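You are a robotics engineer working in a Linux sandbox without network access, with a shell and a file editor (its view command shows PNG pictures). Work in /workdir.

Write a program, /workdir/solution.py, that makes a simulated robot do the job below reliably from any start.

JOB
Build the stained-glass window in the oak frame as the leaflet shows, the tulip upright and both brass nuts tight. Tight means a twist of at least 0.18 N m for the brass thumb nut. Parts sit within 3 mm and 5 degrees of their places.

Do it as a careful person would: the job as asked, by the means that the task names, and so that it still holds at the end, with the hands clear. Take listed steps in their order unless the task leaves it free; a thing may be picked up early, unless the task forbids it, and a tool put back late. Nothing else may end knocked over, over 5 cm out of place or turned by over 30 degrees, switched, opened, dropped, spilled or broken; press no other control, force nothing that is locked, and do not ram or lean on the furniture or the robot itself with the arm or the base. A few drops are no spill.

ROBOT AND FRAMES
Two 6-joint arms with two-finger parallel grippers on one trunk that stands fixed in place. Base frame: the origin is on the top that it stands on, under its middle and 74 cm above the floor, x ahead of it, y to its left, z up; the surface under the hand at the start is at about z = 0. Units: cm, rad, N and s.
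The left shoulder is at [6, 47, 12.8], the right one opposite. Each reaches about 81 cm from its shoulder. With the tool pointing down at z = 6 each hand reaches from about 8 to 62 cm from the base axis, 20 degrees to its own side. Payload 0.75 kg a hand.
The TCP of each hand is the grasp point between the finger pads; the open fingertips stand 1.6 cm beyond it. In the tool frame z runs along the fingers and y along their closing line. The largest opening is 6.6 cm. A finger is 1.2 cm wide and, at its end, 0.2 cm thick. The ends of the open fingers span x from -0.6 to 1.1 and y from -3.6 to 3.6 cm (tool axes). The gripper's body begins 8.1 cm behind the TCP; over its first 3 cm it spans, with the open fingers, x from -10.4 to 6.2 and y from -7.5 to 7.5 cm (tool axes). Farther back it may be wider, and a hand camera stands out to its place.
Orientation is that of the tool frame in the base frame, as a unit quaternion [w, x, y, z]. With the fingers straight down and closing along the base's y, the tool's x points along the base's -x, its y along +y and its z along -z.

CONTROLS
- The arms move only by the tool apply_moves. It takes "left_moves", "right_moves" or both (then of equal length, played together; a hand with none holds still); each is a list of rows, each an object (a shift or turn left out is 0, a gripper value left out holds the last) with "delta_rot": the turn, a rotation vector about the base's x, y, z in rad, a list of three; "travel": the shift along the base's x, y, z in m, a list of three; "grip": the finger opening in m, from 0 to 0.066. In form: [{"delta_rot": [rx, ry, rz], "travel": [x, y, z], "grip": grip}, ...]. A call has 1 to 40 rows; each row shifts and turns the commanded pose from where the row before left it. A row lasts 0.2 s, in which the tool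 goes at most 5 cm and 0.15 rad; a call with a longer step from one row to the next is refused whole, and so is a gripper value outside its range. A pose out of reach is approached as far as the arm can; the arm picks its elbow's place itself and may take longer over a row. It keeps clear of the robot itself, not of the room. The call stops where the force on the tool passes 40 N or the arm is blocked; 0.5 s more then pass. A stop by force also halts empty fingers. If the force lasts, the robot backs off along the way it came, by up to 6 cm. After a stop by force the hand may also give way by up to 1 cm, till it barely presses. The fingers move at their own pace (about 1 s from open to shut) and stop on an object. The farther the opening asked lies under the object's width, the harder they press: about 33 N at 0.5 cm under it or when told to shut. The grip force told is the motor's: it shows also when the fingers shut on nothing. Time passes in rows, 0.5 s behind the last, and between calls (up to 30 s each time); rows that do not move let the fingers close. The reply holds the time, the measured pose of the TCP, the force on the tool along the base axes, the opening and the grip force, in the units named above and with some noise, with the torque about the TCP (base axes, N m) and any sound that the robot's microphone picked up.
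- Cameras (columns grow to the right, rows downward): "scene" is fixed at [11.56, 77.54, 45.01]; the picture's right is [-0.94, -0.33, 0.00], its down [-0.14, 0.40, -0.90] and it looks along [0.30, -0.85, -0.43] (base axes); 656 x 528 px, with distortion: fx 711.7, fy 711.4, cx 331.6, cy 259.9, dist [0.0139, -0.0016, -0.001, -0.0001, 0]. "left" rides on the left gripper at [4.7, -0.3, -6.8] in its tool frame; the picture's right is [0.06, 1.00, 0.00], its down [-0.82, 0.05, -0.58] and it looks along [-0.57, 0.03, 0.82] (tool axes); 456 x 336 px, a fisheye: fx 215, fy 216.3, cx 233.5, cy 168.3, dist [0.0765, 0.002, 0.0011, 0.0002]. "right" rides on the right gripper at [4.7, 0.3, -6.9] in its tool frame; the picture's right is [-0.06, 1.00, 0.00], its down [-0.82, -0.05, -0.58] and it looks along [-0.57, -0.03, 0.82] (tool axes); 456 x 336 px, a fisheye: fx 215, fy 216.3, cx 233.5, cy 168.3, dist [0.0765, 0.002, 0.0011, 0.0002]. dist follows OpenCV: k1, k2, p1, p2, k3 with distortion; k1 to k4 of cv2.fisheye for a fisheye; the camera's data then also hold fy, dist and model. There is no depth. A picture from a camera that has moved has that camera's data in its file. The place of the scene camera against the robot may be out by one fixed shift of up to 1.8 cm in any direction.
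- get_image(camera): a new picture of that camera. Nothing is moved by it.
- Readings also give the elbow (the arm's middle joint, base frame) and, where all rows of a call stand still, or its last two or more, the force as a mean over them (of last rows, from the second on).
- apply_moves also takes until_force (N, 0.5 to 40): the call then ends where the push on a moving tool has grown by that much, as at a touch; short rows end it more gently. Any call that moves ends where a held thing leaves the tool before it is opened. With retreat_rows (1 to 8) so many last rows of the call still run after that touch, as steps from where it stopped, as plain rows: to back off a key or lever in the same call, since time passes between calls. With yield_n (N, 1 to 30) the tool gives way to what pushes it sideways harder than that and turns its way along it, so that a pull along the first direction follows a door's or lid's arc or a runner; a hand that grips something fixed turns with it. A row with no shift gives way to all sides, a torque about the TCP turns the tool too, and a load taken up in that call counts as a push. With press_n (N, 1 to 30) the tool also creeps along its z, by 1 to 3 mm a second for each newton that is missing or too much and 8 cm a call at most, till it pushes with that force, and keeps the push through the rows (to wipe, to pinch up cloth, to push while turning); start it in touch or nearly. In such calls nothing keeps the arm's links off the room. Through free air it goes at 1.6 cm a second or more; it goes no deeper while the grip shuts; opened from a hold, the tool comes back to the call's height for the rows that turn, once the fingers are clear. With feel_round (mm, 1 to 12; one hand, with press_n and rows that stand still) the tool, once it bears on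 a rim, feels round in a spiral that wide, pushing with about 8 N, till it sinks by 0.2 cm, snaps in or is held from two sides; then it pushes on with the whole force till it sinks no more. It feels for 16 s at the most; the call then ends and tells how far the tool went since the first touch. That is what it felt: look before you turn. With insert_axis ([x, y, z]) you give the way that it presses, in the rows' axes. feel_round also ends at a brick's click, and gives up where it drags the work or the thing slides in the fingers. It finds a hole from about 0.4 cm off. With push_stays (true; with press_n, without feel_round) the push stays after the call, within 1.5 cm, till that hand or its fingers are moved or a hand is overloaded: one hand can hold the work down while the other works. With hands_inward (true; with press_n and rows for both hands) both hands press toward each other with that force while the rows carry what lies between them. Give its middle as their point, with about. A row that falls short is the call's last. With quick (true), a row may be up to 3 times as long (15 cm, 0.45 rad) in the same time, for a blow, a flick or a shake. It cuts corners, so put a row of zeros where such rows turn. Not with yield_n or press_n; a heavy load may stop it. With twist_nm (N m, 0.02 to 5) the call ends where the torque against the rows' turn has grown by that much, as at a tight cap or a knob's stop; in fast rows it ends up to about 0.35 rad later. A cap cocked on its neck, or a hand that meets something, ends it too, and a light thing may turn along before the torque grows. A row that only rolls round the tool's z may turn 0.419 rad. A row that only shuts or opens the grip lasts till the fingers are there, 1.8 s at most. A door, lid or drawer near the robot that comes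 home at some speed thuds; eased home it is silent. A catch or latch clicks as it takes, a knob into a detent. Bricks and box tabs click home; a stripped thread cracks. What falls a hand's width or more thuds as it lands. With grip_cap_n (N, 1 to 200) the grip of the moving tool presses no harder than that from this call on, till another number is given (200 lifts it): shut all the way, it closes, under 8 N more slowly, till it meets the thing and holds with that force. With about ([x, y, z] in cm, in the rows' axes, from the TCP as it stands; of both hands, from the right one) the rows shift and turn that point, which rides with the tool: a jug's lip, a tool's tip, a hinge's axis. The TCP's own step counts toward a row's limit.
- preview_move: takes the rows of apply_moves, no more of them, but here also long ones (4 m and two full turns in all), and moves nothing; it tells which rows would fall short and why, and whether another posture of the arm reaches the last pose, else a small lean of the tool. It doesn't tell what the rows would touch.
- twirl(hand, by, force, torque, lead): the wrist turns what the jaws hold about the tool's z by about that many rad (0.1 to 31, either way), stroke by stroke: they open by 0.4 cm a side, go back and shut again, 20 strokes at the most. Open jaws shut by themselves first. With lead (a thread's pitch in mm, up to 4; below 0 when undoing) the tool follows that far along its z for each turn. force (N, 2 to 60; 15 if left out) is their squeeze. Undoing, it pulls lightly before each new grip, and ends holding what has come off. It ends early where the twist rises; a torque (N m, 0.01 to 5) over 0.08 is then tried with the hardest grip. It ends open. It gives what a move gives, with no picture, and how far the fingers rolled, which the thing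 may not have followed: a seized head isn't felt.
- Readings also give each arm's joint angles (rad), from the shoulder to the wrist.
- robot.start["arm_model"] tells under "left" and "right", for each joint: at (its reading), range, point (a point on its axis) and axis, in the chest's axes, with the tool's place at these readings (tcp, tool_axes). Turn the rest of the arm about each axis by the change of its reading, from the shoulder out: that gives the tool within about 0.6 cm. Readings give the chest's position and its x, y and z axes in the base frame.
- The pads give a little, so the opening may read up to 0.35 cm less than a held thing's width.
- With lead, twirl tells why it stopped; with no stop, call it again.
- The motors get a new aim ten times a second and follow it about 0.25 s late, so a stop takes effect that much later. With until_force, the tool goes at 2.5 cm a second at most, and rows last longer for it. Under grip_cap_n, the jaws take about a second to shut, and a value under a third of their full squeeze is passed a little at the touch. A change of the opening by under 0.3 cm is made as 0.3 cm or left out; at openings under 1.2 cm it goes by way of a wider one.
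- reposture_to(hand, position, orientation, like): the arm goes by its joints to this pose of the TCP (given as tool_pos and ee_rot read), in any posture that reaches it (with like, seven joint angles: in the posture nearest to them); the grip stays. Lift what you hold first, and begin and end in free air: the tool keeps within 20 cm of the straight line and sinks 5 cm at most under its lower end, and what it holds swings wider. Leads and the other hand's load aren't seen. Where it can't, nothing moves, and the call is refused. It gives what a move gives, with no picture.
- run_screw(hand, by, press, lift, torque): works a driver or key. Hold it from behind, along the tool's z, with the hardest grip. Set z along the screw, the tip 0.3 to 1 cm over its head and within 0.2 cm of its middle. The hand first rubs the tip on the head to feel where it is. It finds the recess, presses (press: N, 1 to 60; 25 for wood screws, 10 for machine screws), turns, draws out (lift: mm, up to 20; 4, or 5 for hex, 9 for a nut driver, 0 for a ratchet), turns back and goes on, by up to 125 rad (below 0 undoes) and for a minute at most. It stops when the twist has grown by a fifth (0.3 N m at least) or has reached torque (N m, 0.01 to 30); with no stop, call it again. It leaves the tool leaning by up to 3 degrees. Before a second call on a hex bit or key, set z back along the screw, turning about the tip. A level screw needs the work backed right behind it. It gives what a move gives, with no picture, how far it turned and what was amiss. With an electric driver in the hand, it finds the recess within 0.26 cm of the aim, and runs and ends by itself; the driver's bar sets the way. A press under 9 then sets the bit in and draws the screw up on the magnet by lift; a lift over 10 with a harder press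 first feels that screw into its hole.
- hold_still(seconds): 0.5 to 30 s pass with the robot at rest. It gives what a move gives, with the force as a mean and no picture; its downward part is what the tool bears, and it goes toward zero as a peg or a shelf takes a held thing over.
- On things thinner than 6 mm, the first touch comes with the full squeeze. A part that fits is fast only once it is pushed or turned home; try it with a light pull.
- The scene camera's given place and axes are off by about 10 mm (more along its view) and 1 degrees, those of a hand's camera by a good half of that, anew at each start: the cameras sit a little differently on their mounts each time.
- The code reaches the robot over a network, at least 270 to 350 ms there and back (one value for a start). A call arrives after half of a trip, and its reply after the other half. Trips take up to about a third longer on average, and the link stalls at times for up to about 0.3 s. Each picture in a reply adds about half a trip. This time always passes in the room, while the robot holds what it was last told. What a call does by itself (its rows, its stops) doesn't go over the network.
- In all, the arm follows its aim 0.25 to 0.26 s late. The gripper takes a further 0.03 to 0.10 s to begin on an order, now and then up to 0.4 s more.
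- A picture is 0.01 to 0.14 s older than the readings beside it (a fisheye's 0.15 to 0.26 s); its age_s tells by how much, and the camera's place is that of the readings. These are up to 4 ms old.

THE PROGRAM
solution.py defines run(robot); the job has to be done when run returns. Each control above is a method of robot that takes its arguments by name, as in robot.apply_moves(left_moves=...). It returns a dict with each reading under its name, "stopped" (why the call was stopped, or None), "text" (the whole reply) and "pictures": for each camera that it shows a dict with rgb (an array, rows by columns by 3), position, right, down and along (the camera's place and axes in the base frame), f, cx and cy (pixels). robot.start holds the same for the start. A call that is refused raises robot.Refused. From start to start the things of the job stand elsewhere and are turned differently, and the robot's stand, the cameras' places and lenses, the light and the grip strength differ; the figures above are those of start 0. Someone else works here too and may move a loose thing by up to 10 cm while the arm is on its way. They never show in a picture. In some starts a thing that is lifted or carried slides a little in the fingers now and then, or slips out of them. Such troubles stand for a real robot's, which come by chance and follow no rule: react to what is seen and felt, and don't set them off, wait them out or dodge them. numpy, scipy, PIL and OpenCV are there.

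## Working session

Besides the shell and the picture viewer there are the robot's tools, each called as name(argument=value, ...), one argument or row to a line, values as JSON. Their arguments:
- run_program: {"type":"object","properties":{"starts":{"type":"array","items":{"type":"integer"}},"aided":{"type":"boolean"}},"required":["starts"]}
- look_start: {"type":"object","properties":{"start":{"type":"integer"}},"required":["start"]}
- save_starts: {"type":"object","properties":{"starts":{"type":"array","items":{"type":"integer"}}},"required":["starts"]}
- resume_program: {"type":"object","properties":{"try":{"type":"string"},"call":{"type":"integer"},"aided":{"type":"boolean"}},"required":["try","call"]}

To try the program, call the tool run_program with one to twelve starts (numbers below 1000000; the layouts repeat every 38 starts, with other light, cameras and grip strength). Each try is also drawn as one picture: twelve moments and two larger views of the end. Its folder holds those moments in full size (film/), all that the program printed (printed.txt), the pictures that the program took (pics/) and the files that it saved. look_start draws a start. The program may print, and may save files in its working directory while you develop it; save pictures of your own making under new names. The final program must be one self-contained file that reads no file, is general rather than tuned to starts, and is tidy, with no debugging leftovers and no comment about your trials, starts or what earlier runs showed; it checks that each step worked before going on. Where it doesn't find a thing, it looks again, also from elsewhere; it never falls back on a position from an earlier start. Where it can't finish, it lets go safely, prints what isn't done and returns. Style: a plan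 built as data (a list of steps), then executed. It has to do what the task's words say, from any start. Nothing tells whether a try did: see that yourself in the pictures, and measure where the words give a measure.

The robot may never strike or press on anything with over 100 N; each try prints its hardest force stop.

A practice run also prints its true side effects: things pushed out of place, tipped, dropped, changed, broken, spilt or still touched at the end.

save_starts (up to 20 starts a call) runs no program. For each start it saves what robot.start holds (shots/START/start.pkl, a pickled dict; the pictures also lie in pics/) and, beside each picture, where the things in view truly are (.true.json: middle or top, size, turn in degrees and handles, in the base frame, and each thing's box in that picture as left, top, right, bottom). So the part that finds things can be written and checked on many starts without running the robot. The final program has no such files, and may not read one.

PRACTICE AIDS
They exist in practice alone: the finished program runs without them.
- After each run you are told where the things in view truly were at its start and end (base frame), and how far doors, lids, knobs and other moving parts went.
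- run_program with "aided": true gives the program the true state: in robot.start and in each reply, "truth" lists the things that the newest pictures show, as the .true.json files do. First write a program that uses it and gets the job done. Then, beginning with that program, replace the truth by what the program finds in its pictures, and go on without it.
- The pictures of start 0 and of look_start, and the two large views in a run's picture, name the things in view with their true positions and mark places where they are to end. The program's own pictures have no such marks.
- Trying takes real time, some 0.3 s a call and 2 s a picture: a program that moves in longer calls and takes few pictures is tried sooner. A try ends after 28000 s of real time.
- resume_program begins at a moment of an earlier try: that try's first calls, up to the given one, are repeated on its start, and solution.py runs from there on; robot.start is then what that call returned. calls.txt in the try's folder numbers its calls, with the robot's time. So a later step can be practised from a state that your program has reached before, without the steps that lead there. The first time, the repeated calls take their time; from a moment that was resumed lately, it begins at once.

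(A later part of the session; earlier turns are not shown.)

```bash
cd /workdir; ls -la . src dev; wc -l src/*.py
```

```text
.:
total 92
drwxr-xr-x  9 agent agent  4096 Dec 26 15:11 .
drwxr-xr-x 22 root  root   4096 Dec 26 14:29 ..
drwxr-xr-x  3 agent agent  4096 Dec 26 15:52 dev
drwxr-xr-x  2 agent agent  4096 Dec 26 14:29 pics
drwxr-xr-x 39 agent agent  4096 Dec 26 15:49 runs
drwxr-xr-x 40 agent agent  4096 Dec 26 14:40 shots
-rw-r--r--  1 agent agent 51663 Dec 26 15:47 solution.py
drwxr-xr-x  2 agent agent  4096 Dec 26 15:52 src
drwxr-xr-x  3 agent agent  4096 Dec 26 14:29 start0
drwxr-xr-x  3 agent agent  4096 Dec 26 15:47 tmp

dev:
total 160
drwxr-xr-x 3 agent agent 4096 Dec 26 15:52 .
drwxr-xr-x 9 agent agent 4096 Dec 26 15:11 ..
drwxr-xr-x 2 agent agent 4096 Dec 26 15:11 __pycache__
-rw-r--r-- 1 agent agent  687 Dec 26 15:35 b1.py
-rw-r--r-- 1 agent agent 1622 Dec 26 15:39 b2.py
-rw-r--r-- 1 agent agent 2182 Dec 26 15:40 b3.py
-rw-r--r-- 1 agent agent 2664 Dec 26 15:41 b4.py
-rw-r--r-- 1 agent agent  307 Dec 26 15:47 build.py
-rw-r--r-- 1 agent agent 2359 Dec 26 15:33 bundle.py
-rw-r--r-- 1 agent agent 1738 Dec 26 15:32 cal1.py
-rw-r--r-- 1 agent agent 1595 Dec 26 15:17 carve.py
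-rw-r--r-- 1 agent agent  793 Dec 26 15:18 carve2.py
-rw-r--r-- 1 agent agent 1090 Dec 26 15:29 col.py
-rw-r--r-- 1 agent agent 1594 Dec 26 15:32 core.py
-rw-r--r-- 1 agent agent  185 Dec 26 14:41 crop.py
-rw-r--r-- 1 agent agent 1620 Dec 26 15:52 d1.py
-rw-r--r-- 1 agent agent 4396 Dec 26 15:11 ex.py
-rw-r--r-- 1 agent agent  729 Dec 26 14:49 f1.py
-rw-r--r-- 1 agent agent 2782 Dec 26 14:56 f2.py
-rw-r--r-- 1 agent agent 1268 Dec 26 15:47 fake.py
-rw-r--r-- 1 agent agent  496 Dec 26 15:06 fr1.py
-rw-r--r-- 1 agent agent  884 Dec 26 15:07 fr2.py
-rw-r--r-- 1 agent agent  484 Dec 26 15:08 fr3.py
-rw-r--r-- 1 agent agent 1040 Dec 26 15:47 h_survey.py
-rw-r--r-- 1 agent agent 1957 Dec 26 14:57 lay.py
-rw-r--r-- 1 agent agent  548 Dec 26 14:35 mont.py
-rw-r--r-- 1 agent agent 1526 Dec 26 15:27 pv.py
-rw-r--r-- 1 agent agent  756 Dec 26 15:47 rec.py
-rw-r--r-- 1 agent agent  576 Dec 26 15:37 reg.py
-rw-r--r-- 1 agent agent 1771 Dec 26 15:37 reg2.py
-rw-r--r-- 1 agent agent  884 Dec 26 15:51 replay.py
-rw-r--r-- 1 agent agent  678 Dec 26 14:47 sheet.py
-rw-r--r-- 1 agent agent  693 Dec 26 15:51 t.py
-rw-r--r-- 1 agent agent  969 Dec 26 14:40 tr.py
-rw-r--r-- 1 agent agent 5630 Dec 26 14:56 vis0.py
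-rw-r--r-- 1 agent agent 1090 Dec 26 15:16 walls.py
-rw-r--r-- 1 agent agent 4021 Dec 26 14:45 xl.py
-rw-r--r-- 1 agent agent  730 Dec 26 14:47 zoom.py

src:
total 84
drwxr-xr-x 2 agent agent  4096 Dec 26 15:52 .
drwxr-xr-x 9 agent agent  4096 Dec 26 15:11 ..
-rw-r--r-- 1 agent agent  2808 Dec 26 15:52 10_geometry.py
-rw-r--r-- 1 agent agent  9486 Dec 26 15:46 20_shapes.py
-rw-r--r-- 1 agent agent  3249 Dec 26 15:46 25_arm.py
-rw-r--r-- 1 agent agent 15655 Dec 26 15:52 30_vision.py
-rw-r--r-- 1 agent agent  1651 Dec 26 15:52 35_kinds.py
-rw-r--r-- 1 agent agent  6929 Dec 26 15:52 40_world.py
-rw-r--r-- 1 agent agent  5740 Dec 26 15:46 45_clear.py
-rw-r--r-- 1 agent agent  4380 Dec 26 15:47 50_motion.py
-rw-r--r-- 1 agent agent  9690 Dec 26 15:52 55_eyes.py
   98 src/10_geometry.py
  188 src/20_shapes.py
   66 src/25_arm.py
  293 src/30_vision.py
   26 src/35_kinds.py
  158 src/40_world.py
  108 src/45_clear.py
   91 src/50_motion.py
  176 src/55_eyes.py
 1204 total
```

```bash
cd /workdir; cat src/00* 2>/dev/null; cat src/10_geometry.py src/20_shapes.py src/25_arm.py
```

```text
"""Builds the stained-glass window with two arms and their hand cameras.

Every thing is a model of convex solids whose edges are fitted to the pictures. One Kalman filter
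keeps the things' poses together with the arms' own errors, so that a held part is known against
the frame far better than the readings tell. Units are cm, rad and N; a pose is a 4 x 4 matrix and
a twist is (shift, rotation vector).
"""
import contextlib
import functools
import itertools
from collections import namedtuple

import cv2
import numpy as np
from scipy.linalg import block_diag
from scipy.optimize import linear_sum_assignment
from scipy.spatial import ConvexHull
from scipy.spatial.transform import Rotation

cv2.setNumThreads(1)
RANDOM = np.random.default_rng(1)
DEG = np.pi / 180
X, Y, Z = np.eye(3)


class Trouble(Exception):
    """A step did not work out."""


# ---------------------------------------------------------------- geometry

def pose(axes=np.eye(3), at=(0, 0, 0)):
    result = np.eye(4)
    result[:3, :3], result[:3, 3] = axes, at
    return result


def shift(x=0.0, y=0.0, z=0.0):
    return pose(at=(x, y, z))


def turn(axis, angle):
    return pose(cv2.Rodrigues(np.asarray(axis, float) * angle)[0])


def poses(axes, at):
    """Many poses, from rows of axes and of places."""
    result = np.tile(np.eye(4), (len(at), 1, 1))
    result[:, :3, :3], result[:, :3, 3] = axes, at
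    return result


def invert(a):
    result = a.copy()
    result[..., :3, :3] = a[..., :3, :3].swapaxes(-1, -2)
    result[..., :3, 3:] = -result[..., :3, :3] @ a[..., :3, 3:]
    return result


def carry(a, points):
    """Points moved by a pose; by many poses, a row of points for each."""
    return points @ a[..., :3, :3].swapaxes(-1, -2) + (a[:3, 3] if a.ndim == 2 else a[:, None, :3, 3])


def twisted(twist):
    return pose(turn(twist[3:], 1.0)[:3, :3], twist[:3])


def twist_of(a):
    return np.r_[a[:3, 3], Rotation.from_matrix(a[:3, :3]).as_rotvec()]


def adjoint(a):
    """Maps a twist in the frame `a` to the frame that `a` is given in."""
    result = np.zeros((6, 6))
    result[:3, :3] = result[3:, 3:] = a[:3, :3]
    result[:3, 3:] = np.cross(a[:3, 3], a[:3, :3].T).T
    return result


def blend(a, b, share):
    """The pose at that share of the straight way from a to b."""
    spin = twist_of(b @ invert(a))[3:]
    return pose(turn(spin, share)[:3, :3] @ a[:3, :3], a[:3, 3] + share * (b[:3, 3] - a[:3, 3]))


def norm(vectors):
    return np.sqrt(np.einsum('...i,...i', vectors, vectors))


def unit(vectors):
    vectors = np.asarray(vectors, float)
    return vectors / (norm(vectors)[..., None] + 1e-12)


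def spread(*sigmas):
    """Covariance of a twist from its six deviations, in cm and degrees."""
    return np.diag((np.array(sigmas, float) * [1, 1, 1, DEG, DEG, DEG]) ** 2)


# ---------------------------------------------------------------- shapes

TABLE, OAK, PLY, LEAD, BRASS, BLACK, PAPER, GLASS, ANY = range(9)
Solid = namedtuple('Solid', 'corners material face_material round', defaults=(None, False))


def box(xs, ys, zs, material, face_material=None):
    """A box between these bounds; one number stands for plus and minus that."""
    spans = [(-s, s) if np.isscalar(s) else s for s in (xs, ys, zs)]
    return Solid(np.array(list(itertools.product(*spans)), float), material, face_material)


def lathe(rings, material, x=0.0, sides=20):
    """A round solid through rings of (radius, height)."""
    angles = np.arange(sides) * 2 * np.pi / sides
    corners = [(x + r * np.cos(a), r * np.sin(a), z) for r, z in rings for a in angles]
    return Solid(np.array(corners), material, None, True)


def mirrored(solids, axis):
    return solids + [s._replace(corners=s.corners * (1 - 2 * axis)) for s in solids]


class Shape:
    """A union of convex solids, with points along its edges for fitting it and for keeping clear of it."""

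    def __init__(self, solids, step=0.15):
        planes, paint, self.first, edges = [], [], [], []
        for solid in solids:
            hull = ConvexHull(solid.corners)
            own = np.unique(hull.equations.round(6) + 0.0, axis=0)
            self.first.append(len(planes))
            planes += list(own)
            faced = solid.face_material is not None
            paint += [solid.face_material if faced and abs(p[1]) > 0.9 else solid.material for p in own]
            for i, neighbours in enumerate(hull.neighbors):
                for k, j in enumerate(neighbours):
                    sides = hull.equations[[i, j], :3]
                    if i < j and sides[0] @ sides[1] < 0.9999:
                        edges.append((solid.corners[np.delete(hull.simplices[i], k)], sides, solid.round))
        self.solids, self.planes, self.paint = solids, np.array(planes, np.float32), np.array(paint)
        self.corners = np.unique(np.concatenate([s.corners for s in solids]), axis=0)
        self.bounds = np.array([self.corners.min(0), self.corners.max(0)])
        self.middle, self.half = self.bounds.mean(0), np.ptp(self.bounds, axis=0) / 2
        self._sample(edges, step)
        self.rim = np.r_[self.corners, self.points[self.spacing >= 4 * step]]

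    def _sample(self, edges, step):
        rows = []
        for number, ((a, b), sides, is_round) in enumerate(edges):
            count = max(1, round(norm(b - a) / step))
            k = np.arange(count)
            away = np.abs(k - count // 2)
            level = np.where(away == 0, 2 * count, away & -away)
            fixed = np.r_[unit(b - a), sides.ravel(), number, is_round, sides[0] @ sides[1] > 0.85]
            rows.append(np.c_[a + ((k + 0.5) / count)[:, None] * (b - a), np.tile(fixed, (count, 1)), level])
        rows = np.concatenate(rows)
        filled = sum((self.distance(rows[:, :3] + 0.01 * (i * rows[:, 6:9] + j * rows[:, 9:12])) < -1e-4).astype(int)
                     for i, j in ((1, -1), (-1, 1), (1, 1)))
        rows = rows[np.where(rows[:, 13] > 0, filled < 3, filled % 2 == 0) | (rows[:, 14] > 0) & (filled < 3)]
        self.points, self.tangents, self.sides = rows[:, :3], rows[:, 3:6], rows[:, 6:12].reshape(-1, 2, 3)
        self.edge, self.soft, self.spacing = rows[:, 12].astype(int), rows[:, 14] > 0, rows[:, 15] * step

    def rough_distance(self, points):
        return norm(np.maximum(np.abs(points - self.middle) - self.half, 0))

    def distance(self, points):
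        """How far points lie outside it; near an edge somewhat less than that."""
        heights = self.planes[:, :3] @ points.T.astype(np.float32) + self.planes[:, 3:]
        return np.min([part.max(0) for part in np.split(heights, self.first[1:])], 0)

    def gaps(self, points, cap, radii=0.0):
        """For each row of points, or of balls, the least distance from it, up to `cap`."""
        rough = self.rough_distance(points)
        near = rough - radii < cap
        if near.any():
            rough[near] = np.maximum(self.distance(points[near]), np.where(rough[near] > 0, rough[near], -np.inf))
        return np.minimum((rough - radii).min(1), cap)

    def cast(self, origin, rays, depth):
        """For the rays that meet it nearer than `depth`: their indices, depths and planes."""
        ends = (self.bounds - origin)[:, None] / np.where(np.abs(rays) < 1e-9, 1e-9, rays)
        near, far = ends.min(0).max(1), ends.max(0).min(1)
        which = np.flatnonzero((near < far) & (far > 0) & (near < depth))
        if not len(which):
            return which, which, which
        slope = self.planes[:, :3] @ rays[which].T.astype(np.float32)
        slope[slope == 0] = 1e-9
        cut = -(self.planes[:, :3] @ origin + self.planes[:, 3]).astype(np.float32)[:, None] / slope
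        inward = np.where(slope < 0, cut, -np.inf)
        enter = np.maximum.reduceat(inward, self.first)
        leave = np.minimum.reduceat(np.where(slope > 0, cut, np.inf), self.first)
        hit = np.where((enter < leave) & (enter > 0), enter, np.inf).min(0)
        met = hit < depth[which]
        return which[met], hit[met], (inward[:, met] == hit[met]).argmax(0)


BASE_TOP, POST_TOP, STUD_TOP = 3.27, 19.25, 21.9
SOCKET_U, SOCKET_FLOOR, STUD_U = 3.22, 0.8, 10.5
PANE_WIDTH, PANE_HEIGHT, LONG_LENGTH, WEB = 6.0, 7.6, 18.4, 0.3
RAIL_HEIGHT, RAIL_LIP, BOARD_TOP = 1.4, 0.5, 0.8
RACK_PLACES = tuple(itertools.product((-4.3, 4.3), (-8.5, 0.0, 8.5)))
HOLDER_PLACES = ((-5.22, 10.26), (0.7, 10.26))
FINGERTIP, WIDEST = 1.6, 6.6


def frame_solids():
    """The oak frame: x runs along the window, y across it."""
    base, post = (0.53, BASE_TOP), (BASE_TOP, POST_TOP)
    half = [box((SOCKET_U + 0.63, 13.03), 0.46, base, OAK), box((9.53, 11.43), 1.075, post, OAK),
            *mirrored([box((9.1, 9.53), (0.27, 1.075), post, OAK)], Y),
            lathe([(0.275, POST_TOP), (0.275, STUD_TOP - 0.15), (0.15, STUD_TOP)], BRASS, STUD_U, 12)]
    return [box(13.5, 4.8, (0, base[0]), BLACK), box(SOCKET_U - 0.63, 0.46, base, OAK),
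            *mirrored([box(13.03, (0.46, 4.3), base, OAK)], Y), *mirrored(half, X)]


def long_solids():
    """A long strip, from its foot up; the grooves open along x."""
    return [box(WEB / 2, 0.3, (0, LONG_LENGTH), LEAD), *mirrored([box(0.6, (0.3, 0.45), (0, LONG_LENGTH), LEAD)], Y)]


def short_solids():
    """A short strip about its middle, along x; the grooves open along z."""
    return [box(2.51, 0.3, WEB / 2, LEAD), *mirrored([box(2.51, (0.3, 0.45), 0.6, LEAD)], Y),
            *mirrored([box((2.51, 3.0), 0.185, 0.3, LEAD)], X)]


def pane_solids():
    return [box(PANE_WIDTH / 2, 0.2, (0, PANE_HEIGHT), GLASS, ANY)]


def rail_solids():
    """The top rail, from the face that rests on the posts."""
    return [box(11.8, 1.2, (0, RAIL_HEIGHT), OAK), *mirrored([box(8.78, (0.57, 1.2), (-RAIL_LIP, 0), OAK)], Y),
            *mirrored([lathe([(0.373, -0.012), (0.373, RAIL_HEIGHT + 0.012)], BLACK, STUD_U, 12)], X)]


def nut_solids():
    return [lathe([(1.28, 0), (1.28, 1.22)], BRASS), lathe([(0.79, 1.22), (0.4, 1.75)], BRASS, sides=12),
            lathe([(0.4, 1.75), (0.75, 2.05), (0.08, 3.0)], BRASS, sides=12)]


def rack_solids():
    """The pane rack: three slots along x."""
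    ribs = [box(7.65, (row + side * 0.25, row + side * 1.03), (BOARD_TOP, 2.0), PLY)
            for _, row in RACK_PLACES[:3] for side in (-1, 1)]
    return [box(8.0, 11.0, (0, BOARD_TOP), PLY)] + ribs


def board_solids():
    """The strip board with the block that holds the long strips."""
    ribs = [box((-6.0, -1.05), (y - 0.19, y + 0.19), (BOARD_TOP, 2.0), PLY) for y in (-10.03, -5.52, -1.01)]
    return [box(8.0, 12.5, (0, BOARD_TOP), PLY), box((-7.52, 2.98), (8.52, 12.0), (BOARD_TOP, 3.8), PLY)] + ribs


def leaflet_solids():
    """The leaflet leans back from its foot at -y."""
    side = ((-9.6, 0), (-9.3, 0), (9.4, 26.5), (9.7, 26.3))
    return [Solid(np.array([(x, y, z) for x in (-21, 21) for y, z in side], float), PAPER)]


def finger_solids(opening):
    """The two fingers in the tool's axes: for each the blade and its root."""
    tip = [(x, y, 1.53) for x in (-0.145, 0.86) for y in (0.06, 0.23)]
    waist = [(x, y, -2.47) for x in (-1.56, 1.65) for y in (0.44, 2.02)]
    root = [(x, y, z) for x, z, inner in ((-3.1, -6.8, 0.85), (3.1, -6.8, 0.5), (2.9, -3.9, 0.4)) for y in (inner, 2.9)]
    return mirrored([Solid(np.array(part) + Y * opening / 2, BLACK) for part in (tip + waist, waist + root)], Y)


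@functools.lru_cache(40)
def finger_shape(opening):
    return Shape(finger_solids(opening))


@functools.lru_cache(40)
def hand_shape(opening):
    """The whole gripper, its body a little too large, for keeping clear."""
    tip = [(x, y, FINGERTIP) for x in (-0.3, 0.97) for y in (0.0, 0.25)]
    waist = [(x, y, -2.5) for x in (-1.9, 1.9) for y in (0.25, 2.1)]
    root = [(x, y, z) for x, z in ((-3.2, -7), (3.2, -7), (3.1, -3.9), (-2.9, -4.4)) for y in (0.35, 3.0)]
    fingers = [Solid(np.array(part) + Y * opening / 2, BLACK) for part in (tip + waist, waist + root)]
    bracket = ((-10.2, -8.6), (-11.5, -11.4), (-7.5, -15.5), (-3.5, -17.5), (-3.5, -12.5), (-7.5, -8.9))
    return Shape(mirrored(fingers, Y) + [
        box(3.4, 7.8, (-10.3, -6.7), BLACK), box((3.4, 6.5), 1.6, (-9.6, -6.4), BLACK),
        box((-4.1, 3.0), 3.5, (-17.5, -10.3), BLACK),
        Solid(np.array([(x, y, z) for x, z in bracket for y in (-3.3, 3.3)]), BLACK)], 0.5)


# ---------------------------------------------------------------- the arms' geometry

SHOULDERS = {'left': np.array([6.0, 47.0, 12.79]), 'right': np.array([6.0, -47.0, 12.79])}
UPPER_ARM, ELBOW_ANGLE, FOREARM, HAND = 30.594, 0.1974, 30.0, 19.98
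JOINT_AXES = (2, 1, 1, 2, 1, 2)
JOINT_PLACES = np.array([(0, 0, 0), (0, 0, 0), (UPPER_ARM * np.sin(ELBOW_ANGLE), 0, UPPER_ARM * np.cos(ELBOW_ANGLE)),
                         (0, 0, FOREARM), (0, 0, 0), (0, 0, HAND)])
WAIST, UPPER, FORE, ROLL, WRIST, TOOL = range(6)


def joint_limits(side):
    """The range that is used; toward the middle the waist ends where the arm would meet the trunk."""
    waist = (-1.31, 0.9) if side == 'left' else (-0.9, 1.31)
    return np.array([waist, (-1.3, 1.18), (0.36, 2.8), (-2.98, 2.98), (0.25, 2.14), (-2.98, 2.98)]).T


def link_poses(side, joints):
    """The six links' poses for rows of joint angles; the last is the tool's."""
    joints = np.atleast_2d(joints)
    steps = np.tile(np.eye(4), (6, len(joints), 1, 1))
    for step, axis, angles, place in zip(steps, JOINT_AXES, joints.T, JOINT_PLACES):
        i, j = (axis + 1) % 3, (axis + 2) % 3
        step[:, i, i] = step[:, j, j] = np.cos(angles)
        step[:, j, i], step[:, i, j], step[:, :3, 3] = np.sin(angles), -np.sin(angles), place
    steps[0, :, :3, 3] = SHOULDERS[side]
    return np.stack(list(itertools.accumulate(steps, np.matmul)), 1)


def tool_pose(side, joints):
    return link_poses(side, joints)[0, TOOL]


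def solve_joints(side, tools):
    """Joint angles for tool poses, elbow up and wrist bent forward; they may lie beyond the limits."""
    wrist = tools[..., :3, 3] - HAND * tools[..., :3, 2] - SHOULDERS[side]
    waist, out = np.arctan2(wrist[..., 1], wrist[..., 0]), np.hypot(wrist[..., 0], wrist[..., 1])
    bend = np.arccos(np.clip((norm(wrist) ** 2 - UPPER_ARM ** 2 - FOREARM ** 2) / (2 * UPPER_ARM * FOREARM), -1, 1))
    lean = np.arctan2(out, wrist[..., 2]) - np.arctan2(FOREARM * np.sin(bend), UPPER_ARM + FOREARM * np.cos(bend))
    cw, sw, cp, sp = np.cos(waist), np.sin(waist), np.cos(lean + bend), np.sin(lean + bend)
    forearm = np.stack([cw * cp, sw * cp, -sp, -sw, cw, 0 * cw, cw * sp, sw * sp, cp], -1).reshape(*cw.shape, 3, 3)
    rest = forearm @ tools[..., :3, :3]
    return np.stack([waist, lean - ELBOW_ANGLE, bend + ELBOW_ANGLE, np.arctan2(rest[..., 1, 2], rest[..., 0, 2]),
                     np.arccos(rest[..., 2, 2].clip(-1, 1)), np.arctan2(rest[..., 2, 1], -rest[..., 2, 0])], -1)


def joint_room(side, joints):
    """How far the joints are from their nearest limit."""
    low, high = joint_limits(side)
    return np.minimum(joints - low, high - joints).min(-1)


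def joint_twists(links):
    """The twist, in the base frame, that each joint gives the tool per rad."""
    axes = np.array([link[:3, axis] for link, axis in zip(links, JOINT_AXES)])
    return np.c_[np.cross(links[:, :3, 3], axes), axes].T


def tool_reading(side, reply):
    return pose(Rotation.from_quat(np.roll(reply[side + '_ee_rot'], -1)).as_matrix(), reply[side + '_tool_pos'])


def camera_pose(picture):
    left, _, right = np.linalg.svd(np.array([picture['right'], picture['down'], picture['along']]).T)
    return pose(left @ right, picture['position'])
```

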